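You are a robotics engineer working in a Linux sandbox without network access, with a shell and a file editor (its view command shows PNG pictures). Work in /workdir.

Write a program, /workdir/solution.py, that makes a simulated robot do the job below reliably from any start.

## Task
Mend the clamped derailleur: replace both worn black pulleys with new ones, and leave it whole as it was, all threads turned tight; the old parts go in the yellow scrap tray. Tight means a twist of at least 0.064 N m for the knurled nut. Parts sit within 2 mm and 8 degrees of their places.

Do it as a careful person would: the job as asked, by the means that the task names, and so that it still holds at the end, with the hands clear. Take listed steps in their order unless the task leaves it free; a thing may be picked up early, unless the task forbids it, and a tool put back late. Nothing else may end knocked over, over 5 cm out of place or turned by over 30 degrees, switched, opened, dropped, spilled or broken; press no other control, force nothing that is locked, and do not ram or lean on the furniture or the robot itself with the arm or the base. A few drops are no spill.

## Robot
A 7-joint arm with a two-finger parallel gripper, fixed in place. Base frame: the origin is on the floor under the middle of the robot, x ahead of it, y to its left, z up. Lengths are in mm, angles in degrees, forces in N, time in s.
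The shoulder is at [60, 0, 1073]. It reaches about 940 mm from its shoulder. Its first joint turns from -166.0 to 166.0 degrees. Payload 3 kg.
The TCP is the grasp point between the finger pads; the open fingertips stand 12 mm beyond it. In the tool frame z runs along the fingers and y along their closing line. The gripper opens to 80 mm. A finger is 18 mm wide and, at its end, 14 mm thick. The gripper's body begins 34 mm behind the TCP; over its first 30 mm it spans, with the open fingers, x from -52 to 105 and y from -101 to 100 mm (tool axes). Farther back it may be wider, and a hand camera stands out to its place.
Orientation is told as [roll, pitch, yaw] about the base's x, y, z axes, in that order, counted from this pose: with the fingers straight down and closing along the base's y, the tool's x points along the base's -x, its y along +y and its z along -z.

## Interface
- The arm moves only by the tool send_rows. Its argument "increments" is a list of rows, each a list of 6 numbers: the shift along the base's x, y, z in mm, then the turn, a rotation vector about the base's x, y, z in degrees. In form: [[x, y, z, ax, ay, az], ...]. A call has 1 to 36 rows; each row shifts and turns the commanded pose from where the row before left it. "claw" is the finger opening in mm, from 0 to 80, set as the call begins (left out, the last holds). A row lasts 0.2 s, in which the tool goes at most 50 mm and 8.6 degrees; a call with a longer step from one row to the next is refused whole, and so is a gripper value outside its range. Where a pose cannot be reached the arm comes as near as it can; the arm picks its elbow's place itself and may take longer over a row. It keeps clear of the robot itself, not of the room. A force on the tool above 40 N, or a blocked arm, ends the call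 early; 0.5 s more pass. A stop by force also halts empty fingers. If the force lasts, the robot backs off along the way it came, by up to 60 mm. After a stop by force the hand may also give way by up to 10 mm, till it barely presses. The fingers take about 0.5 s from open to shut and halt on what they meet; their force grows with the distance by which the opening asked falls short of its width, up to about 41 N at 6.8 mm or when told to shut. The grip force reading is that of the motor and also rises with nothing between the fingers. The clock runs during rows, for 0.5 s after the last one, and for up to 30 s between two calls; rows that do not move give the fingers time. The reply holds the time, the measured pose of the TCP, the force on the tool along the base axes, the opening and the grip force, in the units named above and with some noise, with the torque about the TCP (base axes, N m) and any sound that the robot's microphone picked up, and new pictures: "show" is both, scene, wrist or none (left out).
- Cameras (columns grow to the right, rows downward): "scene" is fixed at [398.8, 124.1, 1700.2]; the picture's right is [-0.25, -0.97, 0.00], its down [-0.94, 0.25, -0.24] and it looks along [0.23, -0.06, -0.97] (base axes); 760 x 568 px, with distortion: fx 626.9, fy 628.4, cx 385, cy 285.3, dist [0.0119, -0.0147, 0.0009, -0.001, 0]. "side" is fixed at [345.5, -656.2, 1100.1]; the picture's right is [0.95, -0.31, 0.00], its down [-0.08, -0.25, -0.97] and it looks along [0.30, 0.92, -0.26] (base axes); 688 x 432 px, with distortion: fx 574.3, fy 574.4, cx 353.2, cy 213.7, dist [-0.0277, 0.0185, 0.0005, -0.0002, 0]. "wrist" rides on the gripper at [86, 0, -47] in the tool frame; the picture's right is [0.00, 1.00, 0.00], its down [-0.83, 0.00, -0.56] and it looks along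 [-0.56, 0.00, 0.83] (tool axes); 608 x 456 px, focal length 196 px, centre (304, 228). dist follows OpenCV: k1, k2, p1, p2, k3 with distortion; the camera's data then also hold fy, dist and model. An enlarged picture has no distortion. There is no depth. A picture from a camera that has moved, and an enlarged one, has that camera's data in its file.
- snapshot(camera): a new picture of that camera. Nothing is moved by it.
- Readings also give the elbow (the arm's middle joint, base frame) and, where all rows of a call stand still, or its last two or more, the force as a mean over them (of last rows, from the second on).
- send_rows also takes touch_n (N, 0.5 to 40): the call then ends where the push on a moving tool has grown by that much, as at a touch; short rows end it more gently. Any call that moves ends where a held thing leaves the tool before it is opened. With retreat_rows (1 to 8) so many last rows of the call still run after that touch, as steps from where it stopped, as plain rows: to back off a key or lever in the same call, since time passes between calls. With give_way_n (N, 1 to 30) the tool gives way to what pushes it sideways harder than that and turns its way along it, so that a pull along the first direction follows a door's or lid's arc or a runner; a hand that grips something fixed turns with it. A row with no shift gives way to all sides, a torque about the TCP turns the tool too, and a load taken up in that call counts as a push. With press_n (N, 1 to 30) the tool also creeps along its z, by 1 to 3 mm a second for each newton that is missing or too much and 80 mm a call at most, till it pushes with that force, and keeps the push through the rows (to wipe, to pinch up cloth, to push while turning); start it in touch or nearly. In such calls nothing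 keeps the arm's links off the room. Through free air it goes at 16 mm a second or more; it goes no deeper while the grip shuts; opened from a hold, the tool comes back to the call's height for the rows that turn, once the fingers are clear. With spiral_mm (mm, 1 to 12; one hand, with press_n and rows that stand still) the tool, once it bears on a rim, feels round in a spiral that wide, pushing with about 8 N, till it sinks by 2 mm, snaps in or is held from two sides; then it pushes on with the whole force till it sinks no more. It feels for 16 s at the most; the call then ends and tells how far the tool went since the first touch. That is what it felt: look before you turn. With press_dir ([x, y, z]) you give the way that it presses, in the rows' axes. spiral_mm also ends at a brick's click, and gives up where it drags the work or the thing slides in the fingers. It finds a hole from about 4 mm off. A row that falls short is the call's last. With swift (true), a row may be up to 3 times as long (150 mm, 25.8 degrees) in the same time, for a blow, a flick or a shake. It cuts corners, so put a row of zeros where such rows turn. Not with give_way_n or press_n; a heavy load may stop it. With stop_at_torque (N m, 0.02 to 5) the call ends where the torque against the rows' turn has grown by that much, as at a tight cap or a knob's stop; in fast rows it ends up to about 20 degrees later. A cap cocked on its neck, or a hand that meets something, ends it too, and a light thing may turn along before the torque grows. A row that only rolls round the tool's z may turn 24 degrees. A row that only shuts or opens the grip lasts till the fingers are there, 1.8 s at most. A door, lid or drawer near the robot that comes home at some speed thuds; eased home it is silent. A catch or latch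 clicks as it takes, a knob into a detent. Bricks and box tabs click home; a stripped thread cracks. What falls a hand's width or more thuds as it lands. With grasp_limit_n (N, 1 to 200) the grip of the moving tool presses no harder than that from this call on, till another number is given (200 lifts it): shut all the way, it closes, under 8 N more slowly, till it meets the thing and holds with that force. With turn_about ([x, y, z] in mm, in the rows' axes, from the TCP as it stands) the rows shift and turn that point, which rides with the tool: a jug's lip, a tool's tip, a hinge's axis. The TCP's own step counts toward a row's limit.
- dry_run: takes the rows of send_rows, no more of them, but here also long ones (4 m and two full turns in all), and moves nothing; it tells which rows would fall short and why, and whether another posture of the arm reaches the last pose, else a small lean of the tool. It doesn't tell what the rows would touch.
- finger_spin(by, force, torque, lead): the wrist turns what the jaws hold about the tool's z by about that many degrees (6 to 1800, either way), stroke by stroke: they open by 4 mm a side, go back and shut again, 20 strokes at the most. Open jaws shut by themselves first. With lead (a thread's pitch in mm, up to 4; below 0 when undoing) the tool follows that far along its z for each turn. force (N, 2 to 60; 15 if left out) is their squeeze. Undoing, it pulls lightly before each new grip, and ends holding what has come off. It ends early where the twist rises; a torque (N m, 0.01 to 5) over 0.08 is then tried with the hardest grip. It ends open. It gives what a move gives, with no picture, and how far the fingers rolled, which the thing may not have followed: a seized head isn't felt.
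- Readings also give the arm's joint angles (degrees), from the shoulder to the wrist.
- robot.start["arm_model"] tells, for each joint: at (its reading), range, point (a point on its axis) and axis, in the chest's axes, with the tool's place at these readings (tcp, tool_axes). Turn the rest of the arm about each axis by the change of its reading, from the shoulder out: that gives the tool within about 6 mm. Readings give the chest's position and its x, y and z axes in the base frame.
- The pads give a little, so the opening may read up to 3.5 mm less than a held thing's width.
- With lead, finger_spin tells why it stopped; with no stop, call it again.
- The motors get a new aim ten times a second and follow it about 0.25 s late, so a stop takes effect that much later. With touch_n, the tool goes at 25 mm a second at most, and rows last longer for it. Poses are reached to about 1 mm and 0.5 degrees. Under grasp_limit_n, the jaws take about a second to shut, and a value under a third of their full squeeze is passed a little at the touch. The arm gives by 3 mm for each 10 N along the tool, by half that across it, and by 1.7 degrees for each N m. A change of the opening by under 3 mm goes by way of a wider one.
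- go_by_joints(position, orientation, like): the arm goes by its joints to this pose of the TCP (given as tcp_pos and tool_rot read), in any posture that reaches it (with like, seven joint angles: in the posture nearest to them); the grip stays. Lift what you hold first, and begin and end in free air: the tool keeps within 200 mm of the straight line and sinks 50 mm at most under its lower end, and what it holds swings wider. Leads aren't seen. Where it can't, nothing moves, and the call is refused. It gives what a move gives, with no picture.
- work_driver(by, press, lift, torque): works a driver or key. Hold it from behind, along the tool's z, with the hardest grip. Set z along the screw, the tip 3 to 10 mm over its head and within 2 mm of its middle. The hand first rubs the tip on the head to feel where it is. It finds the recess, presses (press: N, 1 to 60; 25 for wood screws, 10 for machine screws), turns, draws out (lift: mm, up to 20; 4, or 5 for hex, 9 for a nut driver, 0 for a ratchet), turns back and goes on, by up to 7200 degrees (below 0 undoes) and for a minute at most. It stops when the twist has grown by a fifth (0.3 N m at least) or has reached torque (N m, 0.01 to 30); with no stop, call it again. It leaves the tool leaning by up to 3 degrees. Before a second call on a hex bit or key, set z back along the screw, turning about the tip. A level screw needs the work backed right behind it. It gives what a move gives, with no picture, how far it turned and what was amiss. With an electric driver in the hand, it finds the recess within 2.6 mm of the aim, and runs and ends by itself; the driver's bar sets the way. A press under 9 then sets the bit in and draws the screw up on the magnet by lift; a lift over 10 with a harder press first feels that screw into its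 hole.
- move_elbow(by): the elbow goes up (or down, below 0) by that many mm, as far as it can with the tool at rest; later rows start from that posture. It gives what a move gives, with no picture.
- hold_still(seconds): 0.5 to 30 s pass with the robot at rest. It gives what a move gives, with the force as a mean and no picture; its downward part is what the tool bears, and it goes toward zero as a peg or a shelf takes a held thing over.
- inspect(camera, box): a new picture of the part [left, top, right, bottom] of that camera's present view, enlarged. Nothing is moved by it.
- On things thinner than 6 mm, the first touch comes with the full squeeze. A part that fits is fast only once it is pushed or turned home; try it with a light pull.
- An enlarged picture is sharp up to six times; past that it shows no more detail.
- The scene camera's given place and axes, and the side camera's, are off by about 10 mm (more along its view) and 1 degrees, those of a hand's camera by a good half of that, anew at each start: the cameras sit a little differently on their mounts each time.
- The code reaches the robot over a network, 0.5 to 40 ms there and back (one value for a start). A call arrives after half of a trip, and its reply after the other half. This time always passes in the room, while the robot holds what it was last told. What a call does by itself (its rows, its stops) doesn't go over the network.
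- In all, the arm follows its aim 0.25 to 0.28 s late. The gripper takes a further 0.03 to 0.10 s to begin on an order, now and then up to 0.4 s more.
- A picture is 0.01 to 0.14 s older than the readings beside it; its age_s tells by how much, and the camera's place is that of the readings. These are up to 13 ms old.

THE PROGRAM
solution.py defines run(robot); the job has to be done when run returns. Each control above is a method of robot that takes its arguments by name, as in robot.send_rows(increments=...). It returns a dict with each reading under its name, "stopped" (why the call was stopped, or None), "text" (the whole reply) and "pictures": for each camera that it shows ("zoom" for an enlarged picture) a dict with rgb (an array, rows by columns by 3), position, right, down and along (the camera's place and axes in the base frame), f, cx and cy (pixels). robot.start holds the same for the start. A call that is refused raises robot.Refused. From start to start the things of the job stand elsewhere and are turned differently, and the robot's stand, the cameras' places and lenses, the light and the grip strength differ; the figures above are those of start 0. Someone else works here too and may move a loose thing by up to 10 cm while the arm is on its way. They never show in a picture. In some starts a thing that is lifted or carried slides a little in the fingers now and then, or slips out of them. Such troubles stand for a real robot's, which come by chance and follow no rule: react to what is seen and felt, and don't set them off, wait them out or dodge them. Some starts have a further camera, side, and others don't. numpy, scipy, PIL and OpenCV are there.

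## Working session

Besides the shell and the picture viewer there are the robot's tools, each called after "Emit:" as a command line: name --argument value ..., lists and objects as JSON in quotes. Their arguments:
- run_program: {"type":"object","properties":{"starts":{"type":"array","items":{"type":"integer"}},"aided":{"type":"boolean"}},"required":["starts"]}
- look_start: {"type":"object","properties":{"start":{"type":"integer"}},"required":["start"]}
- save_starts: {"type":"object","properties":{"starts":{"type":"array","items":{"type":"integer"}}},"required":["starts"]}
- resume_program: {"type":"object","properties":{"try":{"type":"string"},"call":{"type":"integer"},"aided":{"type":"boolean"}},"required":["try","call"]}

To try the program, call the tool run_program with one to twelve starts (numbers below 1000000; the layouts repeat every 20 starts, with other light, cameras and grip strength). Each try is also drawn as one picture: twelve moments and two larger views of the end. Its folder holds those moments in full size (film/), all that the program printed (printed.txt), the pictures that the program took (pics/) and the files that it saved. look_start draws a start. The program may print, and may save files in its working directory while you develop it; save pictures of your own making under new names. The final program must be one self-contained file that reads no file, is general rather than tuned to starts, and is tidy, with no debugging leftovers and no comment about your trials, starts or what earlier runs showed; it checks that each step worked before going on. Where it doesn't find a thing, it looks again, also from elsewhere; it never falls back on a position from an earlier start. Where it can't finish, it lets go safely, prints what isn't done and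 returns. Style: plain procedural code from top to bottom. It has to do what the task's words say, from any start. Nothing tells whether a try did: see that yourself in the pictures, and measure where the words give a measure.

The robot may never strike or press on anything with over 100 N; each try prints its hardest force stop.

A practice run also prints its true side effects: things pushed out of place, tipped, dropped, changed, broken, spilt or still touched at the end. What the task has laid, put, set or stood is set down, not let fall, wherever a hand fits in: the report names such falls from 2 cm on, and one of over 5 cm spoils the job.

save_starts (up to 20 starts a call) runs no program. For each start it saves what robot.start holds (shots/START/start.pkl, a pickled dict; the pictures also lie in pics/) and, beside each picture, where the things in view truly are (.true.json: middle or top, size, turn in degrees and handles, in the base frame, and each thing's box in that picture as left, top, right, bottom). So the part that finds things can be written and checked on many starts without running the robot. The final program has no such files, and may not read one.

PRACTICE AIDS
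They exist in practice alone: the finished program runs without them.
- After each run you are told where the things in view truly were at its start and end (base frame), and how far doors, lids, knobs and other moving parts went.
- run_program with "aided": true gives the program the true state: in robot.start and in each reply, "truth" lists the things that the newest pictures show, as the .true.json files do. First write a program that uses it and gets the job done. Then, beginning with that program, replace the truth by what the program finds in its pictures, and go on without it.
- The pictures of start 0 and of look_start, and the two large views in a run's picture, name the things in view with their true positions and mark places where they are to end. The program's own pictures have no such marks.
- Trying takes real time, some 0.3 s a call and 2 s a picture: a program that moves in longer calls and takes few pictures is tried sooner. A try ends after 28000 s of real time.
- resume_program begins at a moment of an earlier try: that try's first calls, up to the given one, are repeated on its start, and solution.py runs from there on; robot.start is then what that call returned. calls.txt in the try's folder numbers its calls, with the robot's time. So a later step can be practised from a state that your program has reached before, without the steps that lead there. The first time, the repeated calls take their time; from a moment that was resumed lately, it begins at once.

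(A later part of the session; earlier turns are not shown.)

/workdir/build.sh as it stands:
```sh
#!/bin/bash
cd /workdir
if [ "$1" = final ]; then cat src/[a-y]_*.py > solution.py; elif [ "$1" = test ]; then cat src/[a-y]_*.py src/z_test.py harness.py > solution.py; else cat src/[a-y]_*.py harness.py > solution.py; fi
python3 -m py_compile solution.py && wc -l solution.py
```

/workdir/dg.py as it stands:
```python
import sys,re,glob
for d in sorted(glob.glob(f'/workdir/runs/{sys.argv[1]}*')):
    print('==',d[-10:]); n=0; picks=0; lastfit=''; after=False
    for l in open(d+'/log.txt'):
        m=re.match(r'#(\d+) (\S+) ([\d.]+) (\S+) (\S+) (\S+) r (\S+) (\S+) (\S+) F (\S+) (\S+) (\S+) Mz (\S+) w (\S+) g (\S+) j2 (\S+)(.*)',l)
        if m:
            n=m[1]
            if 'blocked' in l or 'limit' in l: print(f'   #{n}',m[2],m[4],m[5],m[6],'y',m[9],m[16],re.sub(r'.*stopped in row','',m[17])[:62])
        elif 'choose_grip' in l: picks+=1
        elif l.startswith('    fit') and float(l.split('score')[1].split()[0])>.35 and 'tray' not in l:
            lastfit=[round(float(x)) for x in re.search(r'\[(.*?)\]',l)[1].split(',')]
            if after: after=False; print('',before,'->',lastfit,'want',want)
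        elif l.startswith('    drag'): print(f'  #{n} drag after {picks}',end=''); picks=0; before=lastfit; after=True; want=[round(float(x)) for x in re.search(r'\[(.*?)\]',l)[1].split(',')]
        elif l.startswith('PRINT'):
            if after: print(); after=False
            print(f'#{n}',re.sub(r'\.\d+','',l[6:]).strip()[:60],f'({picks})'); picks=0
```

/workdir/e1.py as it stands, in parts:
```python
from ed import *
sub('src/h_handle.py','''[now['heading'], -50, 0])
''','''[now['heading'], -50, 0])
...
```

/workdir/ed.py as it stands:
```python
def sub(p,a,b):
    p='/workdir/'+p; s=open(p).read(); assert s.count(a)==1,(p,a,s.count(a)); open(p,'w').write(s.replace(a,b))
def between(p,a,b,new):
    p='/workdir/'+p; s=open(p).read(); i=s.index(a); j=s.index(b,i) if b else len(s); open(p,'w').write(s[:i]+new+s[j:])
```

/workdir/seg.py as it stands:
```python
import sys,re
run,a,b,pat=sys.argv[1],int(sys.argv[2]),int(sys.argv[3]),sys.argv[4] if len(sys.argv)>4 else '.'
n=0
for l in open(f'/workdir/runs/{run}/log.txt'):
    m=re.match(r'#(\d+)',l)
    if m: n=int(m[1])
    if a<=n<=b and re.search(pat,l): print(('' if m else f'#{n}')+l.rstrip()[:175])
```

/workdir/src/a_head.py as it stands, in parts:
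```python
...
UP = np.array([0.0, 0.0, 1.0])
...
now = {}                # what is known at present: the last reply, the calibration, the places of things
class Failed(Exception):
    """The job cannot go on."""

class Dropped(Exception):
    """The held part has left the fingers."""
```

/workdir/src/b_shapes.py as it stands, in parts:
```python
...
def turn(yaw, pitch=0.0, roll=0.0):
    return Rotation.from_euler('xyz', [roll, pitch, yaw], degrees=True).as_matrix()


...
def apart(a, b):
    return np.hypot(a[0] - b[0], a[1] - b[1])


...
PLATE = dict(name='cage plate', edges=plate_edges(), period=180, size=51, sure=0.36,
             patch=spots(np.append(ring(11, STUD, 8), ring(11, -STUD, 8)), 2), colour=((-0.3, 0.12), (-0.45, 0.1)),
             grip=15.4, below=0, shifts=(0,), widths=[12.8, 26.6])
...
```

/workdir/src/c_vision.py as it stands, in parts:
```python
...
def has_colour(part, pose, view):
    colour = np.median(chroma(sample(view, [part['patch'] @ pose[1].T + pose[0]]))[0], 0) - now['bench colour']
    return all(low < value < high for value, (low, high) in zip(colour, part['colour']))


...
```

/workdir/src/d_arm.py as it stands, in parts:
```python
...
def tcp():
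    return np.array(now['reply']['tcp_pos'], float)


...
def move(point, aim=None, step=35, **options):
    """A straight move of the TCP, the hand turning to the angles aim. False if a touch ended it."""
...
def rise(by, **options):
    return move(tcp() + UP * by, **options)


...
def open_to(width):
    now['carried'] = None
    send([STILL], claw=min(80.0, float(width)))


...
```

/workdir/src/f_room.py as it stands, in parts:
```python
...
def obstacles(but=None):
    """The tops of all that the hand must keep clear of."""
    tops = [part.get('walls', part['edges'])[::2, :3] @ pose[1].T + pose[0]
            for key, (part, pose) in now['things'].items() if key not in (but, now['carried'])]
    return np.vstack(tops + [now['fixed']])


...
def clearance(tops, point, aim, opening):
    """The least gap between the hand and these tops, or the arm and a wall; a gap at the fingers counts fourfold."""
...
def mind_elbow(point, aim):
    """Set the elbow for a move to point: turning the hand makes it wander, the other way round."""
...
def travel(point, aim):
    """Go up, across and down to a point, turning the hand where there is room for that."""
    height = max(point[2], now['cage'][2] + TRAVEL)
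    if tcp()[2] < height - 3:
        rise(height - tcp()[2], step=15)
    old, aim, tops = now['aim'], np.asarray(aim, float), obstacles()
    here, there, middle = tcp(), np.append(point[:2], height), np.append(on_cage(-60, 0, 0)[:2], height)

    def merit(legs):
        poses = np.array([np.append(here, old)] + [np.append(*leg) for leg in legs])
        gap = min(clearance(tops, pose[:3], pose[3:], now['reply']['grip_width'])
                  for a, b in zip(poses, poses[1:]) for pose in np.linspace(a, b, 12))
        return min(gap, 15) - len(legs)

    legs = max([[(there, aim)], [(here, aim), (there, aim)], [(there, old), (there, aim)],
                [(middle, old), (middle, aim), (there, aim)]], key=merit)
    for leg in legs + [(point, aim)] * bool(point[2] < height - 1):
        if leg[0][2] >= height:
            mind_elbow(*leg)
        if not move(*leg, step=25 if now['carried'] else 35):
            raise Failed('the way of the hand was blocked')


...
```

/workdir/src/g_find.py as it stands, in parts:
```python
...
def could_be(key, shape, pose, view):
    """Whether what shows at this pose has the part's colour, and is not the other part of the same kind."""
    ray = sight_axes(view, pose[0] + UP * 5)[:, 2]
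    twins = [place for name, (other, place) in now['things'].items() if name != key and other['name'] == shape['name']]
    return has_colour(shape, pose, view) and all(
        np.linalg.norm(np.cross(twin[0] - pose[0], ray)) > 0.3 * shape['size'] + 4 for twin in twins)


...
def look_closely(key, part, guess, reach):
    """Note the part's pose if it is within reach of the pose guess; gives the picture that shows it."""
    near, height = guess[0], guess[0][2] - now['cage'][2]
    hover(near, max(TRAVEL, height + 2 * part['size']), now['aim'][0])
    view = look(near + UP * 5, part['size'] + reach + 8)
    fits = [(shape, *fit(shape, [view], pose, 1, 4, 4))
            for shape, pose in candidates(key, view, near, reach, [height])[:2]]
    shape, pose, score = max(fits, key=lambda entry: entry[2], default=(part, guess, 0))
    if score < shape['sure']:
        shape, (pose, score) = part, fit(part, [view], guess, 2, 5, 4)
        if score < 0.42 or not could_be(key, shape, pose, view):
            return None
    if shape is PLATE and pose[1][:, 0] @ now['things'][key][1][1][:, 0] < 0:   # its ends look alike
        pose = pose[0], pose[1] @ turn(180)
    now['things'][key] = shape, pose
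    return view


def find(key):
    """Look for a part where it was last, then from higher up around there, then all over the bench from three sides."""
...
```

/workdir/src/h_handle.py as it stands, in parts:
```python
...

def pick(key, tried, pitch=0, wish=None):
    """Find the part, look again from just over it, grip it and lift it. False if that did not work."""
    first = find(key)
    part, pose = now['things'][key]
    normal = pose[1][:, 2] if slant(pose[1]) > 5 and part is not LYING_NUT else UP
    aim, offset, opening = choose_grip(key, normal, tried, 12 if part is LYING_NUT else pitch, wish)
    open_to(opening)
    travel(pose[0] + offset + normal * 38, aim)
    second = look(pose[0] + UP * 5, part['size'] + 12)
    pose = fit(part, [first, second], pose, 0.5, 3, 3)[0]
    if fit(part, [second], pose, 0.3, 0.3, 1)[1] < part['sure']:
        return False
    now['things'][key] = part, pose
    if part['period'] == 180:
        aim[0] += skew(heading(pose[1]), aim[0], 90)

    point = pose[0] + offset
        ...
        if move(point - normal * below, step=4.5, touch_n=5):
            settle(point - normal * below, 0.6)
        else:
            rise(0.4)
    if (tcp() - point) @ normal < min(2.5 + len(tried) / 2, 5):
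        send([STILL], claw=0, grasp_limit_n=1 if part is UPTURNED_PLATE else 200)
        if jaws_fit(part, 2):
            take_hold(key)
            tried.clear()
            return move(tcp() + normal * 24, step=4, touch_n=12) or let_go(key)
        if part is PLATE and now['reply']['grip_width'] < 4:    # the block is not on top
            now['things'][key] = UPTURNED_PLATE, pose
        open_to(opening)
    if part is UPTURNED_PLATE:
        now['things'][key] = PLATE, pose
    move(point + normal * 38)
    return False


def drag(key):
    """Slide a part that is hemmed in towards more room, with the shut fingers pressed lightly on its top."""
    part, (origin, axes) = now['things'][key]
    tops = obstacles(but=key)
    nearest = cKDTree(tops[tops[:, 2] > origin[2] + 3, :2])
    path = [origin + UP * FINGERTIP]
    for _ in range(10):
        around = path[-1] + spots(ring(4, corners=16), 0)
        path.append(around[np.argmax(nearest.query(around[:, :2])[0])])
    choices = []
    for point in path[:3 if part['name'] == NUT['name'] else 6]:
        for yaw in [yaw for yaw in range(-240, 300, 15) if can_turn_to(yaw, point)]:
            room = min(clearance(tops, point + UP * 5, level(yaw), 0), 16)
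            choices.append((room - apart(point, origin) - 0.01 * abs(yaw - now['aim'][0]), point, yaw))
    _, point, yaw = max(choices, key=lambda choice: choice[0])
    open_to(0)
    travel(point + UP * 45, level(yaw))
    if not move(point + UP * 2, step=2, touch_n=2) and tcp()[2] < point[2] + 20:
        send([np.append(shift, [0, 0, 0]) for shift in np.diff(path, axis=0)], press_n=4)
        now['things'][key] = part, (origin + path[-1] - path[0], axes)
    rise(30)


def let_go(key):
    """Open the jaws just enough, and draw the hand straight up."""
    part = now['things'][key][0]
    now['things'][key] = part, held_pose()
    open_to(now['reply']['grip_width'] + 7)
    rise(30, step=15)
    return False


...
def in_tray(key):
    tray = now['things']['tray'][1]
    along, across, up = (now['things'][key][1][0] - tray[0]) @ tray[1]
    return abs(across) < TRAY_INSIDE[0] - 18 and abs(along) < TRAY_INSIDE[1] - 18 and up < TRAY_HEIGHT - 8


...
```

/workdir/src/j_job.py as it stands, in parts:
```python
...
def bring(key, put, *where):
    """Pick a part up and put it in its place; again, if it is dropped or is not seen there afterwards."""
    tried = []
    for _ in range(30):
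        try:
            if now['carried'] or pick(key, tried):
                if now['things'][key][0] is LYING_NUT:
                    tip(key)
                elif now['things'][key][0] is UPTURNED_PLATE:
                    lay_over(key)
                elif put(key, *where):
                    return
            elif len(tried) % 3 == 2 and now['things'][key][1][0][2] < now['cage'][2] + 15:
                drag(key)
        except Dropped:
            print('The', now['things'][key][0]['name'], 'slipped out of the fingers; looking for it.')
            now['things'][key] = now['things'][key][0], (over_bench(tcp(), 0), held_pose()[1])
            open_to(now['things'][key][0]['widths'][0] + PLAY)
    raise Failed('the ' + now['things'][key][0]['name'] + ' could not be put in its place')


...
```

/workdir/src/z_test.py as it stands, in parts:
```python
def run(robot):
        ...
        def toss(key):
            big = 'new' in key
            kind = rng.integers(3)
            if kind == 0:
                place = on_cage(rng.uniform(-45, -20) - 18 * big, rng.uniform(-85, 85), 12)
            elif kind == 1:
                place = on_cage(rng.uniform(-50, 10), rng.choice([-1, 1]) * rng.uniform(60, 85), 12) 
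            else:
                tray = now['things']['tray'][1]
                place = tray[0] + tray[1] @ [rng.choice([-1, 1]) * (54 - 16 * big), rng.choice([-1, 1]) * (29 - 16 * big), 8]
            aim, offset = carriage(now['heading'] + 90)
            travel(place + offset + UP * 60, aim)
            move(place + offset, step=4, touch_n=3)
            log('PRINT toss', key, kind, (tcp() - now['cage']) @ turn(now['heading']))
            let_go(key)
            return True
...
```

```bash
cd /workdir && python3 seg.py 048_start0 180 330 'choose_grip|pick/move.*touch|fit yellow' | cut -c1-120 | head -12; python3 seg.py 048_start0 40 46 'survey|fit yellow' | cut -c1-140|tail -1; echo; python3 seg.py 048_start9 520 700 'choose_grip|pick/move.*touch|bring/pick [0-9]' | cut -c1-120 | head -12; echo;  python3 seg.py 048_start2 500 620 'choose_grip|pick/move.*touch|bring/pick [0-9]' | cut -c1-120 | head -8; echo; python3 seg.py 048_start4 505 522 'choose|^#.*move' | cut -c1-150|tail -4; python3 seg.py 048_start2 296 314 'choose|fit|travel' | cut -c1-130|tail -8
```

```text
#181    choose_grip [-41.61, 0.0, -0.0] [0.0, 0.0, 12.8] 61.7
#190 bring/pick/move 265.3 634.1 206.2 778.4 r -0.2 -0.3 -41.4 F -0.4 0.2 0.8 Mz 0.01 w 62.1 g 0.0 j2 37/13 stopped in r
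#196    choose_grip [-41.67, 0.0, -0.0] [0.0, 0.0, 12.8] 53.7
#204 bring/pick/move 277.7 634.6 207.6 778.4 r 0.2 -0.3 -41.9 F 0.3 0.0 1.1 Mz 0.04 w 53.9 g 0.1 j2 37/14 stopped in row
#210    choose_grip [-9.03, 0.0, -0.0] [0.0, 0.0, 12.8] 61.7
#217 bring/pick/move 290.1 635.2 206.2 778.2 r -0.1 -0.1 -9.1 F -0.3 0.1 1.0 Mz -0.01 w 61.8 g 0.0 j2 37/-5 stopped in r
#230    choose_grip [-9.01, 0.0, -0.0] [0.0, 0.0, 12.8] 53.7
#237 bring/pick/move 315.4 636.5 204.1 778.3 r 0.1 -0.2 -8.9 F 0.1 -0.4 0.6 Mz 0.01 w 53.8 g 0.1 j2 37/-5 stopped in row
#243    choose_grip [-74.54, 0.0, -0.0] [0.0, 0.0, 12.8] 53.7
#252 bring/pick/move 329.6 636.6 205.3 778.3 r -0.1 -0.2 -74.4 F -1.5 0.2 1.9 Mz 0.02 w 53.8 g 0.2 j2 38/31 stopped in r
#258    choose_grip [40.2, 0.0, -0.0] [0.0, 0.0, 12.8] 61.7
#266 bring/pick/move 344.4 636.7 204.3 778.2 r -0.1 0.3 40.3 F -0.1 -0.1 0.9 Mz 0.02 w 61.9 g 0.2 j2 38/-28 stopped in r
#42    fit yellow scrap tray 1 [620.05, 254.17, 738.34] yaw 175.86 slant 2.29 score 0.24

#526 bring/pick/move 724.9 259.8 675.9 778.3 r -0.1 -0.2 33.9 F -0.4 0.2 1.2 Mz -0.02 w 28.0 g 0.0 j2 51/-23 stopped in 
#532    choose_grip [32.44, 0.0, -0.0] [0.0, 0.0, 13.7] 20.0
#543 bring/pick/move 740.4 262.1 676.2 778.3 r 0.2 -0.1 32.1 F -0.5 -0.1 0.3 Mz 0.02 w 20.0 g 0.1 j2 51/-26 stopped in r
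#549    choose_grip [2.26, 0.0, -0.0] [0.0, 0.0, 13.7] 28.0
#557 bring/pick/move 753.9 262.0 677.7 778.2 r 0.1 -0.1 2.4 F 1.0 0.0 1.0 Mz 0.02 w 28.0 g 0.7 j2 51/-10 stopped in row 
#569    choose_grip [115.89, 0.0, -0.0] [0.0, 0.0, 13.7] 28.0
#580 bring/pick/move 779.9 261.0 678.6 778.5 r 0.0 -0.1 115.7 F -0.6 -0.3 0.8 Mz -0.02 w 27.9 g 0.0 j2 54/-65 stopped in
#593    choose_grip [1.09, 5.23, 1.64] [1.26, -0.37, 13.64] 20.0
#603 bring/pick/move 806.6 263.4 676.2 779.3 r 1.6 5.1 1.0 F -0.1 0.3 0.7 Mz 0.03 w 20.0 g 0.0 j2 51/-23 stopped in row 
#609    choose_grip [-39.12, 0.0, -0.0] [0.0, 0.0, 13.7] 28.0
#616 bring/pick/move 821.3 261.4 676.8 778.6 r 0.4 0.1 -39.1 F 0.3 0.3 0.8 Mz 0.0 w 27.9 g 0.3 j2 50/9 stopped in row 5:
#628    choose_grip [32.54, 0.0, -0.0] [-2.53, -1.61, 13.7] 28.0

#505 bring/pick/move 624.5 559.9 93.5 769.9 r -0.1 0.2 138.3 F -1.0 -0.3 1.1 Mz 0.02 w 53.2 g 0.0 j2 29/-55 stopped in r
#511    choose_grip [171.14, 0.0, -0.0] [0.0, 0.0, 12.8] 53.7
#522 bring/pick/move 638.8 559.7 90.5 782.7 r -0.1 0.0 171.3 F -0.3 -1.1 2.4 Mz 0.03 w 52.8 g 0.1 j2 29/-72 stopped in r
#528    choose_grip [187.48, 0.0, -0.0] [0.0, 0.0, 12.8] 61.7
#538 bring/pick/move 651.8 560.0 91.6 783.1 r -0.1 0.0 -172.8 F -0.1 -1.0 2.3 Mz 0.01 w 61.6 g 0.0 j2 30/-82 stopped in 
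#551    choose_grip [138.46, 0.0, -0.0] [0.0, 0.0, 12.8] 61.7
#559 bring/pick/move 677.6 558.5 91.5 775.1 r -0.1 -0.1 138.3 F -1.3 0.2 0.3 Mz 0.05 w 61.3 g 0.1 j2 29/-61 stopped in r
#565    choose_grip [105.78, 0.0, -0.0] [0.0, 0.0, 12.8] 61.7

#514 hover/travel/move 651.1 627.6 -322.0 830.3 r 0.0 -0.2 45.0 F -0.1 0.6 0.4 Mz 0.02 w 0.1 g 37.2 j2 51/-147 | 14.55 -37.36 -1.31
#517 hover/travel/move 654.0 643.0 -329.9 832.5 r 0.0 -0.1 45.0 F 0.1 1.2 -0.4 Mz 0.0 w 0.1 g 36.7 j2 53/-137 | 15.54 -8.22 1.69
#519    choose_grip [134.69, -12.0, -0.0] [0.0, 0.0, 15.14] 24.0
#522 pick/travel/move 661.1 697.6 -343.0 832.0 r -1.3 -12.7 128.3 F 0.1 -0.2 0.3 Mz 0.01 w 24.2 g 0.0 j2 75/-119 stopped in row 13: the force on the t
#308    fit knurled nut 1 [453.94, 154.08, 749.39] yaw -2.01 slant 20.72 score 0.23
#308    fit knurled nut 1 [519.98, 127.41, 685.32] yaw -0.0 slant 6.59 score 0.53
#309 hover/travel/move 398.2 520.6 126.5 830.5 r -0.2 -0.1 0.1 F -0.2 -0.9 -0.3 Mz 0.04 w 0.1 g 35.0 j2 15/-18 | 65.48 -28.09 0.68
#311    fit knurled nut 1 [513.26, 133.62, 689.74] yaw -1.82 slant 5.09 score 0.38
#311    fit knurled nut 1 [510.13, 144.88, 679.53] yaw 126.03 slant 9.18 score 0.34
#311    choose_grip [-21.82, -3.28, 3.89] [-1.07, -0.57, 13.65] 28.0
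#313 pick/travel/move 402.9 509.5 131.2 832.6 r 4.1 -3.4 -21.7 F 0.1 0.1 -0.4 Mz 0.02 w 28.0 g 0.2 j2 13/-7 | -11.18 4.96 1.58
#314 pick/travel/move 404.1 507.8 130.7 761.3 r 2.4 -2.6 -21.7 F -0.7 -0.8 -1.1 Mz 0.02 w 28.0 g 0.1 j2 26/-9 stopped in row 3: th
```

```bash
cd /workdir && python3 seg.py 048_start0 745 767 'choose|^#.*(move|pick |open)' | cut -c1-135|tail -11; python3 seg.py 048_start1 415 425 'choose|fit|travel' | cut -c1-130|tail -4
```

```text
#755 pick/travel/move 910.2 650.1 20.4 831.5 r 0.0 -0.1 104.8 F 0.6 -0.5 0.6 Mz 0.0 w 62.0 g 0.1 j2 34/-96 | -0.66 0.16 -0.79
#756 pick/travel/move 910.9 651.4 20.9 800.1 r -0.4 0.1 105.2 F 0.1 0.2 -0.4 Mz -0.03 w 62.0 g 0.1 j2 38/-93 | 0.14 -0.04 -31.64
#759 bring/pick/move 913.5 649.9 20.8 792.9 r 0.0 -0.1 105.2 F 0.1 -1.5 0.0 Mz -0.03 w 62.0 g 0.6 j2 38/-98 | -0.74 0.18 -7.18
#760 bring/pick/move 916.2 650.6 20.9 762.1 r 0.3 0.0 104.7 F 0.4 -0.4 -0.1 Mz 0.02 w 62.0 g 0.5 j2 42/-96 stopped in row 8: touch | 0.
#761 pick/rise/move 916.9 650.5 21.0 763.0 r -0.2 0.3 105.2 F -0.1 -0.4 0.0 Mz -0.02 w 62.0 g 0.1 j2 42/-96 | 0.0 0.0 0.4
#762 bring/pick 918.4 650.5 20.7 762.5 r -0.2 0.2 105.1 F 0.37 -0.56 -0.02 Mz -0.06 w 46.8 g 40.9 j2 42/-98 | 0.0 0.0 0.0
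#763 bring/pick/move 920.6 648.9 20.6 780.6 r 0.5 -0.1 104.9 F -0.4 -1.3 -2.1 Mz -0.02 w 46.8 g 41.3 j2 40/-94 stopped in row 7: touch 
#764 pick/let_go/open_to 921.5 649.4 21.4 780.5 r 0.2 0.2 104.9 F 0.64 -0.69 -2.78 Mz -0.04 w 53.9 g 0.6 j2 40/-91 | 0.0 0.0 0.0
#765 let_go/rise/move 922.8 647.3 20.9 781.4 r 2.1 0.0 104.9 F 3.7 -1.4 -5.0 Mz -0.1 w 56.3 g 1.5 j2 40/-95 stopped in row 3: the force
#766 travel/rise/move 923.8 646.2 21.2 781.9 r 3.1 0.0 104.4 F 3.6 0.8 -8.2 Mz -0.04 w 58.5 g 2.6 j2 40/-94 stopped in row 3: the force
#767 hover/travel/move 924.9 645.4 20.6 782.3 r 3.6 0.2 104.3 F 4.6 0.2 -6.5 Mz -0.1 w 58.5 g 2.3 j2 40/-94 stopped in row 2: the force
#422    fit knurled nut 1 [592.97, 176.91, 753.09] yaw 97.87 slant 12.09 score 0.23
#422    choose_grip [168.64, 0.0, -0.0] [0.0, 0.0, 13.7] 20.0
#424 pick/travel/move 575.0 592.7 184.6 831.7 r -0.1 0.1 168.9 F -0.1 -0.3 -0.8 Mz 0.01 w 20.6 g 0.0 j2 33/-106 | 1.58 0.7 -0.62
#425 pick/travel/move 576.1 590.8 183.0 799.9 r 0.1 -0.1 168.2 F -0.1 -0.1 1.0 Mz -0.02 w 20.6 g 0.0 j2 37/-112 stopped in row 1: 
```

```bash
cd /workdir && python3 - <<'E'
from ed import *
sub('src/a_head.py','''class Dropped(Exception):''','''class Blocked(Failed):
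    """The hand has met something on its way."""


class Dropped(Exception):''')
sub('src/f_room.py','''    for leg in legs + [(point, aim)] * bool(point[2] < height - 1):
        if leg[0][2] >= height:
            mind_elbow(*leg)
        if not move(*leg, step=25 if now['carried'] else 35):
            raise Failed('the way of the hand was blocked')
''','''    for leg in legs:
        mind_elbow(*leg)
        if not move(*leg, step=25 if now['carried'] else 35):
            raise Blocked('the way of the hand was blocked')
    if point[2] < height - 1 and not move(point, step=5, touch_n=8):
        raise Blocked('the hand met something on its way down')
''')
sub('src/g_find.py','''    """Whether what shows at this pose has the part's colour, and is not the other part of the same kind."""''',
'''    """Whether what shows at this pose is over the bench, has the part's colour, and is not its twin."""''')
sub('src/g_find.py','''    return has_colour(shape, pose, view) and all(''','''    return pose[0][2] > now['cage'][2] - 8 and has_colour(shape, pose, view) and all(''')
sub('src/g_find.py','''    if score < shape['sure']:
        shape, (pose''','''    if score < shape['sure'] or not could_be(key, shape, pose, view):
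        shape, (pose''')
sub('src/h_handle.py','''    """Find the part, look again from just over it, grip it and lift it. False if that did not work."""
''','''    """Find the part, look again from just over it, grip it and lift it. False if that did not work.

    A part that lies loose is dragged instead, where the hand has no room or has failed twice.
    """
''')
sub('src/h_handle.py','''    open_to(opening)
    travel(pose[0] + offset + normal * 38, aim)
''','''    cramped = len(tried) % 3 == 1 and clearance(obstacles(but=key), pose[0] + offset, aim, opening) < 0
    if (cramped or len(tried) % 3 == 0) and pose[0][2] < now['cage'][2] + 15:
        drag(key)
        return False
    open_to(opening)
    travel(pose[0] + offset + normal * 38, aim)
''')
sub('src/h_handle.py','''            tried.clear()
            return move(tcp() + normal * 24, step=4, touch_n=12) or let_go(key)
        if part is PLATE''','''            if move(tcp() + normal * 24, step=4, touch_n=12):
                tried.clear()
                return True
            move(point, step=4, touch_n=5)
        elif part is PLATE''')
sub('src/h_handle.py','''    rise(30, step=15)
    return False
''','''    rise(30, step=15)
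''')
sub('src/h_handle.py','''    tops = obstacles(but=key)
    nearest = cKDTree(tops[tops''','''    if apart(origin, now['things']['tray'][1][0]) < 140:
        find('tray')
    tops = obstacles(but=key)
    nearest = cKDTree(tops[tops''')
s=open('src/h_handle.py').read()
i=s.index('def drag(key)'); j=s.index('def let_go(key)'); d=s[i:j]; s=s[:i]+s[j:]
k=s.index('def pick(key'); open('src/h_handle.py','w').write(s[:k]+d+s[k:])
sub('src/j_job.py','''            elif len(tried) % 3 == 2 and now['things'][key][1][0][2] < now['cage'][2] + 15:
                drag(key)
''','''            elif put is scrap and len(tried) > 4 and in_tray(key):
                return
        except Blocked:
            if now['carried']:
                raise
            rise(40, step=15)
''')
E
grep -n "let_go(" src/[a-y]*.py; grep -n "travel(" src/[a-y]*.py | cut -c1-140; ./build.sh test
```

```text
src/h_handle.py:140:def let_go(key):
src/h_handle.py:200:    let_go(key)
src/h_handle.py:222:    let_go(key)
src/h_handle.py:251:    let_go(key)
src/h_handle.py:334:            let_go(key)
src/f_room.py:113:def travel(point, aim):
src/f_room.py:145:    travel(spot, aim)
src/h_handle.py:85:    travel(point + UP * 45, level(yaw))
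src/h_handle.py:106:    travel(pose[0] + offset + normal * 38, aim)
src/h_handle.py:188:    travel(place + offset + UP * 45, aim)
src/h_handle.py:218:    travel(place + UP * TRAVEL, level(aim[0]))
src/h_handle.py:244:    travel(high, level(now['heading']))
src/h_handle.py:248:    travel(place + axes @ [-55, 0, 170], level(aim[0]))
src/h_handle.py:298:    travel(above + offset + UP * 8, aim)
src/i_thread.py:28:    travel(point + UP * 25, level(now['heading'] + 45))
1383 solution.py
```

```bash
cd /workdir && python3 - <<'E'
from ed import *
sub('src/f_room.py',"move(point, step=5, touch_n=8)","move(point, step=5, touch_n=15)")
sub('src/z_test.py',"kind = rng.integers(3)","kind = rng.integers(3 if ((now['things']['tray'][1][0] - now['cage']) @ turn(now['heading']))[0] < -30 else 2)")
sub('src/z_test.py',"move(place + offset, step=4, touch_n=3)","move(place + offset + UP * 24 * (kind == 2), step=4, touch_n=3)")
E
./build.sh test
```

```text
1383 solution.py
```

Emit:
run_program --starts '[0,1,2,7,9,18]'

```text
start 0: the program ran to its end; ended at 1369 s after 1016 calls; force stops 4, the hardest at 40 N; side effects: none; picture: runs/049_start0/film.png
truly, at the start (base frame, mm): cage plate middle [668.0, 95.0, 795.0], turned -90.0 degrees; new red pulley middle [536.0, -18.0, 762.0], turned -89.0 degrees; new red pulley middle [537.0, -94.0, 762.0], turned -89.0 degrees; knurled nut middle [668.0, 131.0, 798.0], turned -90.0 degrees; knurled nut middle [668.0, 59.0, 798.0], turned -90.0 degrees; worn black pulley middle [668.0, 131.0, 787.0], turned -90.0 degrees; worn black pulley middle [668.0, 59.0, 787.0], turned -90.0 degrees; yellow scrap tray top [639.0, 225.0, 747.0], turned -5.0 degrees; yellow scrap tray middle [639.0, 226.0, 756.0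], turned -5.0 degrees
truly, at the end (base frame, mm): cage plate middle [668.0, 95.0, 795.0], turned -90.0 degrees; new red pulley middle [462.0, 119.0, 744.0], turned 99.0 degrees; new red pulley middle [631.0, 189.0, 753.0], turned 5.0 degrees; knurled nut middle [517.0, 82.0, 745.0], turned 51.0 degrees; knurled nut middle [668.0, 59.0, 798.0], turned -90.0 degrees; worn black pulley middle [668.0, 131.0, 787.0], turned -90.0 degrees; worn black pulley middle [668.0, 59.0, 787.0], turned -104.0 degrees; yellow scrap tray top [642.0, 230.0, 747.0], turned -7.0 degrees; peg board middle [587.0, -53.0, 751.0], turned -89.0 degrees; yellow scrap tray middle [642.0, 231.0, 756.0], turned -7.0 degrees; shiny fourteen-tooth sprocket middle [608.0, -190.0, 777.0], turned -90.0 degrees; shiny eighteen-tooth sprocket middle [656.0, -190.0, 785.0], turned -90.0 degrees; shiny twenty-five-tooth sprocket middle [705.0, -190.0, 799.0], turned -90.0 degrees; slotted block middle [703.0, -190.0, 751.0], turned -90.0 degrees; shiny twenty-two-tooth sprocket middle [753.0, -190.0, 793.0], turned -90.0 degrees; shiny thirty-two-tooth sprocket middle [801.0, -190.0, 813.0], turned -90.0 degrees
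FAILED right new the new red pulley could not be put in its place

start 1: the program ran to its end; ended at 1010 s after 717 calls; force stops 0; side effects: none; picture: runs/049_start1/film.png
truly, at the start (base frame, mm): cage plate middle [618.0, 195.0, 795.0], turned -90.0 degrees; new red pulley middle [544.0, 93.0, 762.0], turned -91.0 degrees; new red pulley middle [543.0, 17.0, 762.0], turned -91.0 degrees; knurled nut middle [618.0, 231.0, 798.0], turned -90.0 degrees; knurled nut middle [618.0, 159.0, 798.0], turned -90.0 degrees; worn black pulley middle [618.0, 231.0, 787.0], turned -90.0 degrees; worn black pulley middle [618.0, 159.0, 787.0], turned -90.0 degrees; yellow scrap tray top [658.0, 350.0, 744.0], turned -90.0 degrees
truly, at the end (base frame, mm): cage plate middle [618.0, 195.0, 795.0], turned -90.0 degrees; new red pulley middle [404.0, 202.0, 744.0], turned 98.0 degrees; new red pulley middle [467.0, 255.0, 744.0], turned 14.0 degrees; knurled nut middle [467.0, 183.0, 745.0], turned 18.0 degrees; knurled nut middle [618.0, 159.0, 798.0], turned -90.0 degrees; worn black pulley middle [618.0, 231.0, 787.0], turned -90.0 degrees; worn black pulley middle [618.0, 160.0, 787.0], turned -116.0 degrees; yellow scrap tray top [658.0, 350.0, 744.0], turned -90.0 degrees; peg board middle [592.0, 50.0, 751.0], turned -90.0 degrees; yellow scrap tray middle [658.0, 350.0, 753.0], turned -90.0 degrees; shiny fourteen-tooth sprocket middle [558.0, -90.0, 777.0], turned -90.0 degrees; shiny eighteen-tooth sprocket middle [606.0, -90.0, 785.0], turned -90.0 degrees; shiny twenty-five-tooth sprocket middle [655.0, -90.0, 799.0], turned -90.0 degrees; slotted block middle [653.0, -90.0, 751.0], turned -90.0 degrees; shiny twenty-two-tooth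 sprocket middle [702.0, -90.0, 793.0], turned -90.0 degrees; shiny thirty-two-tooth sprocket middle [751.0, -90.0, 813.0], turned -90.0 degrees

start 2: the program ran to its end; ended at 1645 s after 1205 calls; force stops 3, the hardest at 40 N; side effects: none; picture: runs/049_start2/film.png
truly, at the start (base frame, mm): cage plate middle [618.0, 145.0, 795.0], turned -90.0 degrees; new red pulley middle [557.0, 38.0, 762.0], turned -89.0 degrees; new red pulley middle [557.0, -37.0, 762.0], turned -89.0 degrees; knurled nut middle [618.0, 181.0, 798.0], turned -90.0 degrees; knurled nut middle [618.0, 109.0, 798.0], turned -90.0 degrees; worn black pulley middle [618.0, 181.0, 787.0], turned -90.0 degrees; worn black pulley middle [618.0, 109.0, 787.0], turned -90.0 degrees; yellow scrap tray top [523.0, 165.0, 747.0], turned 126.0 degrees; yellow scrap tray middle [522.0, 165.0, 756.0], turned 126.0 degrees; peg board middle [607.0, 1.0, 751.0], turned -89.0 degrees; shiny fourteen-tooth sprocket middle [558.0, -140.0, 777.0], turned -90.0 degrees; shiny eighteen-tooth sprocket middle [606.0, -140.0, 785.0], turned -90.0 degrees; shiny twenty-five-tooth sprocket middle [655.0, -140.0, 799.0], turned -90.0 degrees
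truly, at the end (base frame, mm): cage plate middle [618.0, 145.0, 795.0], turned -90.0 degrees; new red pulley middle [556.0, 89.0, 744.0], turned -59.0 degrees; new red pulley middle [623.0, 210.0, 764.0], turned 178.0 degrees; knurled nut middle [413.0, 114.0, 745.0], turned 25.0 degrees; knurled nut middle [618.0, 109.0, 798.0], turned -90.0 degrees; worn black pulley middle [618.0, 181.0, 787.0], turned -90.0 degrees; worn black pulley middle [618.0, 109.0, 787.0], turned -107.0 degrees; yellow scrap tray top [518.0, 169.0, 747.0], turned 127.0 degrees; yellow scrap tray middle [517.0, 169.0, 756.0], turned 127.0 degrees; peg board middle [601.0, -11.0, 751.0], turned -86.0 degrees; shiny fourteen-tooth sprocket middle [558.0, -140.0, 777.0], turned -90.0 degrees; shiny eighteen-tooth sprocket middle [606.0, -140.0, 785.0], turned -90.0 degrees; shiny twenty-five-tooth sprocket middle [655.0, -140.0, 799.0], turned -90.0 degrees; slotted block middle [653.0, -140.0, 751.0], turned -90.0 degrees; shiny twenty-two-tooth sprocket middle [702.0, -140.0, 793.0], turned -90.0 degrees; sprocket spacer middle [557.0, -262.0, 767.0], turned -90.0 degrees
FAILED right new the new red pulley was not found
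FAILED left new the new red pulley could not be put in its place

start 7: the program ran to its end; ended at 1339 s after 1035 calls; force stops 0; side effects: none; picture: runs/049_start7/film.png
truly, at the start (base frame, mm): cage plate middle [618.0, 195.0, 795.0], turned -90.0 degrees; new red pulley middle [570.0, 84.0, 762.0], turned -94.0 degrees; new red pulley middle [564.0, 8.0, 762.0], turned -94.0 degrees; knurled nut middle [618.0, 231.0, 798.0], turned -90.0 degrees; knurled nut middle [618.0, 159.0, 798.0], turned -90.0 degrees; worn black pulley middle [618.0, 231.0, 787.0], turned -90.0 degrees; worn black pulley middle [618.0, 159.0, 787.0], turned -90.0 degrees; yellow scrap tray top [530.0, 242.0, 744.0], turned 8.0 degrees; yellow scrap tray middle [530.0, 242.0, 753.0], turned 8.0 degrees; peg board middle [617.0, 42.0, 751.0], turned -94.0 degrees; shiny fourteen-tooth sprocket middle [558.0, -90.0, 777.0], turned -90.0 degrees; shiny eighteen-tooth sprocket middle [606.0, -90.0, 785.0], turned -90.0 degrees
truly, at the end (base frame, mm): 
FAILED left nut the knurled nut could not be put in its place

start 9: the program ran to its end; ended at 1844 s after 1337 calls; force stops 4, the hardest at 40 N; side effects: scrap tray was pushed out of place; picture: runs/049_start9/film.png
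truly, at the start (base frame, mm): cage plate middle [370.0, 646.0, 795.0], turned -45.0 degrees; new red pulley middle [345.0, 467.0, 762.0], turned -48.0 degrees; new red pulley middle [395.0, 410.0, 762.0], turned -48.0 degrees; knurled nut middle [344.0, 671.0, 798.0], turned -45.0 degrees; knurled nut middle [395.0, 620.0, 798.0], turned -45.0 degrees; worn black pulley middle [344.0, 671.0, 787.0], turned -45.0 degrees; worn black pulley middle [395.0, 620.0, 787.0], turned -45.0 degrees; yellow scrap tray top [272.0, 699.0, 747.0], turned 152.0 degrees; shiny fourteen-tooth sprocket middle [529.0, 402.0, 777.0], turned -45.0 degrees; shiny eighteen-tooth sprocket middle [563.0, 436.0, 785.0], turned -45.0 degrees; peg board middle [407.0, 472.0, 751.0], turned -48.0 degrees; sprocket spacer middle [614.0, 315.0, 767.0], turned -45.0 degrees; shiny twenty-five-tooth sprocket middle [597.0, 470.0, 799.0], turned -45.0 degrees; sprocket spacer middle [660.0, 360.0, 767.0], turned -45.0 degrees; slotted block middle [596.0, 469.0, 751.0], turned -45.0 degrees; shiny twenty-two-tooth sprocket middle [631.0, 504.0, 793.0], turned -45.0 degrees
truly, at the end (base frame, mm): cage plate middle [369.0, 646.0, 795.0], turned -45.0 degrees; new red pulley middle [223.0, 577.0, 744.0], turned 93.0 degrees; new red pulley middle [221.0, 498.0, 744.0], turned 127.0 degrees; knurled nut middle [285.0, 524.0, 745.0], turned 151.0 degrees; knurled nut middle [395.0, 620.0, 798.0], turned -45.0 degrees; worn black pulley middle [345.0, 671.0, 787.0], turned -45.0 degrees; worn black pulley middle [395.0, 620.0, 787.0], turned -36.0 degrees; yellow scrap tray top [281.0, 788.0, 744.0], turned 150.0 degrees; peg board middle [408.0, 472.0, 751.0], turned -48.0 degrees; shiny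 fourteen-tooth sprocket middle [529.0, 402.0, 777.0], turned -45.0 degrees; yellow scrap tray middle [281.0, 788.0, 753.0], turned 150.0 degrees; shiny eighteen-tooth sprocket middle [563.0, 436.0, 785.0], turned -45.0 degrees; shiny twenty-five-tooth sprocket middle [597.0, 470.0, 799.0], turned -45.0 degrees; slotted block middle [596.0, 469.0, 751.0], turned -45.0 degrees; shiny twenty-two-tooth sprocket middle [631.0, 504.0, 793.0], turned -45.0 degrees; shiny thirty-two-tooth sprocket middle [666.0, 538.0, 813.0], turned -45.0 degrees
The knurled nut slipped out of the fingers; looking for it.
The knurled nut slipped out of the fingers; looking for it.
The new red pulley slipped out of the fingers; looking for it.
The new red pulley slipped out of the fingers; looking for it.
The knurled nut slipped out of the fingers; looking for it.

start 18: the program ran to its end; ended at 1367 s after 970 calls; force stops 0; side effects: none; picture: runs/049_start18/film.png
truly, at the start (base frame, mm): cage plate middle [718.0, 295.0, 795.0], turned -90.0 degrees; new red pulley middle [679.0, 192.0, 762.0], turned -90.0 degrees; new red pulley middle [680.0, 116.0, 762.0], turned -90.0 degrees; knurled nut middle [718.0, 331.0, 798.0], turned -90.0 degrees; knurled nut middle [718.0, 259.0, 798.0], turned -90.0 degrees; worn black pulley middle [718.0, 331.0, 787.0], turned -90.0 degrees; worn black pulley middle [718.0, 259.0, 787.0], turned -90.0 degrees; yellow scrap tray top [610.0, 310.0, 747.0], turned 54.0 degrees; sprocket spacer middle [657.0, -112.0, 767.0], turned -90.0 degrees; lockring middle [653.0, -200.0, 747.0], turned -90.0 degrees; axle end cap middle [653.0, -280.0, 750.0], turned -90.0 degrees; shiny fourteen-tooth sprocket middle [658.0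, 10.0, 777.0], turned -90.0 degrees
truly, at the end (base frame, mm): cage plate middle [718.0, 295.0, 795.0], turned -90.0 degrees; new red pulley middle [496.0, 211.0, 744.0], turned 16.0 degrees; new red pulley middle [577.0, 184.0, 744.0], turned -98.0 degrees; knurled nut middle [675.0, 247.0, 745.0], turned 83.0 degrees; knurled nut middle [718.0, 259.0, 798.0], turned -90.0 degrees; worn black pulley middle [718.0, 331.0, 787.0], turned -90.0 degrees; worn black pulley middle [718.0, 259.0, 787.0], turned 160.0 degrees; yellow scrap tray top [622.0, 317.0, 747.0], turned 56.0 degrees; yellow scrap tray middle [621.0, 317.0, 756.0], turned 56.0 degrees; shiny fourteen-tooth sprocket middle [657.0, 5.0, 776.0], turned -88.0 degrees; peg board middle [724.0, 123.0, 751.0], turned -85.0 degrees; shiny eighteen-tooth sprocket middle [706.0, 7.0, 785.0], turned -88.0 degrees; shiny twenty-five-tooth sprocket middle [755.0, 7.0, 799.0], turned -88.0 degrees; slotted block middle [753.0, 7.0, 751.0], turned -88.0 degrees; shiny twenty-two-tooth sprocket middle [803.0, 8.0, 793.0], turned -88.0 degrees; sprocket spacer middle [657.0, -112.0, 767.0], turned -90.0 degrees
FAILED left nut the knurled nut could not be put in its place
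```

```bash
cd /workdir && python3 dg.py 049 | awk '/^#|^==/{c=0} {if(c++<5)print}' | cut -c1-120
```

```text
== 049_start0
#131 toss right new 1 [8, -62, 68] (1)
   #149 bring/pick/drag 714.4 -46.5 760.3 y 44.9 46/-24  3: the force on the tool passed its limit at 40 N (the readin
  #150 drag after 1 [710, -48, 741] -> [713, -46, 743] want [747, -34, 741]
#190 got right new 58 (1)
#209 toss left nut 1 [-15, -74, 25] (1)
  #221 drag after 1 [653, 20, 741] -> [653, 23, 734] want [616, 30, 741]
  #254 drag after 2 [652, 21, 741] -> [655, 22, 735] want [615, 31, 741]
  #271 drag after 1 [652, 21, 740] -> [654, 22, 735] want [615, 32, 740]
#309 got left nut 99 (1)
#333 toss right new 1 [-41, 69, 44] (1)
   #385 pick/travel/move 632.1 187.9 832.1 y -30.2 44/-70  7: the arm was blocked | 1.28 36.51 2.12
   #386 bring/rise/move 632.2 184.8 834.1 y -30.3 43/-68  2: the arm was blocked (hand on something outside) | 0.0 0.0 
   #391 pick/travel/move 628.5 189.2 831.6 y -7.9 48/-79  9: the arm was blocked | 2.65 35.49 -0.68
   #392 bring/rise/move 631.0 182.2 835.9 y -6.9 48/-73  2: the arm was blocked (hand on something outside) | 0.0 0.0 
#600 FAILED right new the new red pulley could not be put in its  (30)
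   #602 withdraw/rise/move 630.6 180.4 852.6 y 24.6 41/-25  1: the arm was blocked | 0.0 0.0 101.42
#623 toss left nut 0 [-43, -35, 59] (1)
  #642 drag after 1 [625, 60, 739] -> [614, 63, 737] want [587, 69, 739]
  #672 drag after 2 [612, 63, 740] -> [587, 70, 736] want [575, 72, 740]
  #682 drag after 1 [587, 70, 736] -> [582, 69, 738] want [556, 89, 736]
#717 got left nut 93 (1)
#737 toss left new 0 [-57, 34, 58] (1)
  #760 drag after 1 [620, 128, 743] -> [600, 116, 741] want [589, 104, 743]
#790 got left new 52 (1)
#814 toss left nut 0 [-38, 30, 59] (1)
#853 got left nut 38 (1)
#871 toss left new 0 [-56, -75, 23] (1)
  #883 drag after 1 [611, 21, 744] -> [603, 37, 743] want [591, 53, 744]
  #917 drag after 2 [602, 37, 741] -> [590, 62, 741] want [584, 68, 741]
   #943 set_down/let_go/open_to 460.5 119.9 752.6 y 90.1 24/-37  1: the force on the tool passed its limit at 40 N (the 
#947 got left new 75 (1)
#968 toss left nut 0 [-28, -81, 24] (1)
  #980 drag after 1 [639, 10, 743] -> [623, 25, 740] want [612, 34, 743]
#1013 got left nut 44 (1)
== 049_start1
#129 toss right new 1 [-43, 81, 19] (1)
#157 got right new 27 (1)
#178 toss left nut 1 [-31, -76, 26] (1)
  #190 drag after 1 [585, 117, 741] -> [583, 129, 742] want [564, 146, 741]
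#247 got left nut 68 (2)
#264 toss right new 1 [-17, -79, 26] (1)
  #276 drag after 1 [599, 117, 750] -> [608, 104, 751] want [616, 85, 750]
#312 got right new 47 (1)
#330 toss left nut 0 [-29, 80, 25] (1)
  #346 drag after 1 [589, 276, 740] -> [571, 278, 736] want [550, 275, 740]
#380 got left nut 49 (1)
  #397 drag after 1 [551, 122, 744] -> [551, 127, 743] want [545, 160, 744]
#426 toss left new 1 [2, 74, 50] (1)
  #450 drag after 1 [613, 277, 742] -> [592, 278, 744] want [573, 276, 742]
#487 got left new 60 (1)
#505 toss left nut 0 [-25, -22, 75] (1)
  #523 drag after 1 [516, 118, 740] -> [517, 121, 738] want [500, 155, 740]
#587 got left nut 81 (2)
#606 toss left new 1 [-34, 80, 25] (1)
#636 got left new 29 (1)
#657 toss left nut 1 [6, -83, 25] (1)
#714 got left nut 56 (2)
== 49_start18
#132 toss right new 2 [-84, -17, 46] (1)
  #155 drag after 1 [633, 276, 749] -> [626, 295, 749] want [626, 298, 749]
#183 got right new 50 (1)
#203 toss left nut 1 [-13, -65, 61] (1)
  #304 drag after 1 [685, 223, 745] -> [679, 232, 732] want [677, 241, 745]
  #349 drag after 2 [678, 228, 739] -> [678, 229, 739] want [673, 241, 739]
  #363 drag after 1 [678, 229, 739] -> [676, 232, 739] want [674, 243, 739]
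  #390 drag after 2 [676, 231, 740] -> [676, 234, 740] want [675, 246, 740]
#724 FAILED left nut the knurled nut could not be put in its plac (0)
#746 toss right new 2 [-70, 8, 51] (1)
  #769 drag after 1 [645, 303, 750] -> [619, 310, 749] want [617, 309, 750]
#796 got right new 49 (1)
  #817 drag after 1 [681, 209, 750] -> [671, 185, 747] want [671, 171, 750]
#838 toss left new 0 [-51, -72, 24] (1)
#870 got left new 31 (1)
#888 toss left new 2 [-149, 29, 47] (1)
  #911 drag after 1 [568, 325, 747] -> [590, 327, 747] want [591, 327, 747]
  #940 drag after 2 [589, 327, 747] -> [602, 328, 748] want [603, 329, 747]
#967 got left new 78 (1)
== 049_start2
#133 toss right new 2 [-58, 32, 60] (1)
  #156 drag after 1 [560, 176, 750] -> [539, 177, 750] want [537, 176, 750]
#190 got right new 56 (1)
#213 toss left nut 2 [-155, 9, 48] (1)
  #236 drag after 1 [457, 155, 744] -> [479, 149, 744] want [496, 149, 744]
  #271 drag after 2 [478, 151, 747] -> [501, 152, 748] want [508, 151, 747]
#303 got left nut 89 (1)
#327 toss right new 1 [-1, 74, 50] (1)
#438 FAILED right new the new red pulley was not found (0)
#463 toss left nut 0 [-25, -47, 75] (1)
  #485 drag after 1 [544, 91, 739] -> [554, 94, 741] want [566, 97, 739]
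   #513 bring/pick/drag 556.6 93.4 762.3 y 45.0 32/-74  3: the force on the tool passed its limit at 40 N (the readin
  #514 drag after 2 [555, 94, 740] -> [555, 94, 741] want [562, 95, 740]
  #528 drag after 1 [555, 94, 741] -> [560, 95, 741] want [563, 95, 741]
#560 got left nut 96 (1)
#578 toss left new 0 [-38, -77, 22] (1)
  #594 drag after 1 [577, 68, 749] -> [562, 53, 746] want [551, 38, 749]
  #628 drag after 2 [561, 53, 747] -> [560, 69, 743] want [557, 89, 747]
   #648 bring/pick/drag 560.6 88.9 760.3 y 75.2 33/-89  6: the force on the tool passed its limit at 40 N (the readin
  #649 drag after 1 [560, 70, 741] -> [558, 75, 741] want [556, 90, 741]
#1005 FAILED left new the new red pulley could not be put in its p (0)
#1025 toss left nut 0 [-21, -1, 70] (1)
  #1047 drag after 1 [596, 145, 746] -> [575, 127, 748] want [574, 124, 746]
  #1070 drag after 2 [575, 127, 748] -> [548, 106, 768] want [557, 92, 748]
  #1091 drag after 1 [573, 118, 739] -> [575, 129, 746] want [576, 131, 739]
#1120 got left nut 94 (1)
#1140 toss left nut 0 [-38, -18, 59] (1)
#1202 got left nut 61 (2)
== 049_start7
#127 toss right new 2 [-108, 81, 42] (1)
  #150 drag after 1 [511, 277, 745] -> [526, 265, 745] want [527, 261, 745]
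#179 got right new 51 (1)
#199 toss left nut 0 [-28, -35, 75] (1)
#238 got left nut 38 (1)
#259 toss right new 0 [-44, -1, 70] (1)
#297 got right new 37 (1)
#314 toss left nut 0 [-31, 31, 65] (1)
  #335 drag after 1 [587, 233, 750] -> [582, 240, 736] want [587, 234, 749]
  #435 drag after 2 [590, 230, 738] -> [591, 235, 740] want [590, 230, 738]
  #448 drag after 1 [591, 235, 740] -> [593, 233, 738] want [591, 235, 740]
  #468 drag after 2 [590, 228, 735] -> [592, 233, 738] want [587, 234, 744]
#752 FAILED left nut the knurled nut could not be put in its plac (0)
#778 toss left new 2 [-75, 120, 42] (1)
  #801 drag after 1 [543, 314, 745] -> [535, 295, 745] want [533, 286, 745]
  #832 drag after 2 [535, 297, 745] -> [534, 284, 745] want [532, 283, 745]
#862 got left new 83 (1)
#885 toss left new 1 [-24, -81, 24] (1)
  #897 drag after 1 [594, 113, 749] -> [573, 132, 745] want [567, 137, 749]
  #921 drag after 2 [574, 132, 745] -> [559, 138, 743] want [541, 152, 745]
  #935 drag after 1 [559, 138, 743] -> [551, 143, 741] want [542, 151, 743]
  #962 drag after 2 [551, 143, 741] -> [547, 148, 742] want [542, 150, 741]
#1032 got left new 146 (1)
== 049_start9
#135 toss right new 1 [-2, 65, 59] (1)
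#175 got right new 39 (1)
#193 The knurled nut slipped out of the fingers; looking for it. (1)
  #214 drag after 1 [307, 623, 740] -> [314, 607, 741] want [319, 588, 740]
#234 toss left nut 1 [-9, -76, 25] (1)
  #246 drag after 1 [416, 583, 741] -> [417, 582, 740] want [417, 582, 741]
  #271 drag after 2 [417, 582, 741] -> [418, 582, 741] want [417, 582, 741]
  #281 drag after 1 [418, 582, 741] -> [413, 582, 741] want [411, 577, 741]
  #308 drag after 2 [413, 581, 741] -> [413, 579, 741] want [414, 578, 741]
#440 The knurled nut slipped out of the fingers; looking for it. (1)
#474 got left nut 239 (1)
#493 toss right new 2 [-62, 83, 47] (1)
  #516 drag after 1 [267, 660, 749] -> [264, 667, 746] want [261, 682, 749]
  #553 drag after 2 [264, 668, 745] -> [265, 692, 745] want [266, 698, 745]
  #597 drag after 3 [265, 694, 745] -> [266, 717, 746] want [268, 723, 745]
  #612 drag after 1 [266, 717, 746] -> [267, 734, 745] want [267, 740, 746]
#713 The new red pulley slipped out of the fingers; looking for i (1)
  #727 drag after 1 [270, 766, 745] -> [268, 770, 745] want [268, 771, 745]
#760 got right new 266 (1)
#778 toss left nut 0 [-28, 70, 28] (1)
  #794 drag after 1 [301, 675, 741] -> [278, 670, 741] want [268, 663, 741]
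#825 got left nut 46 (1)
#850 toss left new 0 [-46, 2, 65] (1)
#891 got left new 40 (1)
#911 toss left nut 1 [-5, -84, 26] (1)
   #922 bring/pick/drag 435.3 591.6 762.7 y 90.0 52/-18  6: the force on the tool passed its limit at 40 N (the readin
  #923 drag after 1 [426, 581, 741] -> [430, 587, 742] want [455, 596, 741]
   #956 bring/pick/drag 436.8 592.8 762.2 y 105.1 52/-30  5: the force on the tool passed its limit at 40 N (the readin
  #957 drag after 2 [430, 587, 741] -> [433, 591, 738] want [464, 598, 741]
#1054 got left nut 142 (1)
#1072 toss left new 1 [1, 80, 53] (1)
  #1145 drag after 1 [316, 695, 743] -> [321, 711, 743] want [329, 726, 743]
#1174 The new red pulley slipped out of the fingers; looking for i (1)
#1208 got left new 135 (1)
#1231 toss left nut 0 [-23, 39, 72] (1)
#1280 The knurled nut slipped out of the fingers; looking for it. (2)
#1334 got left nut 102 (2)
```

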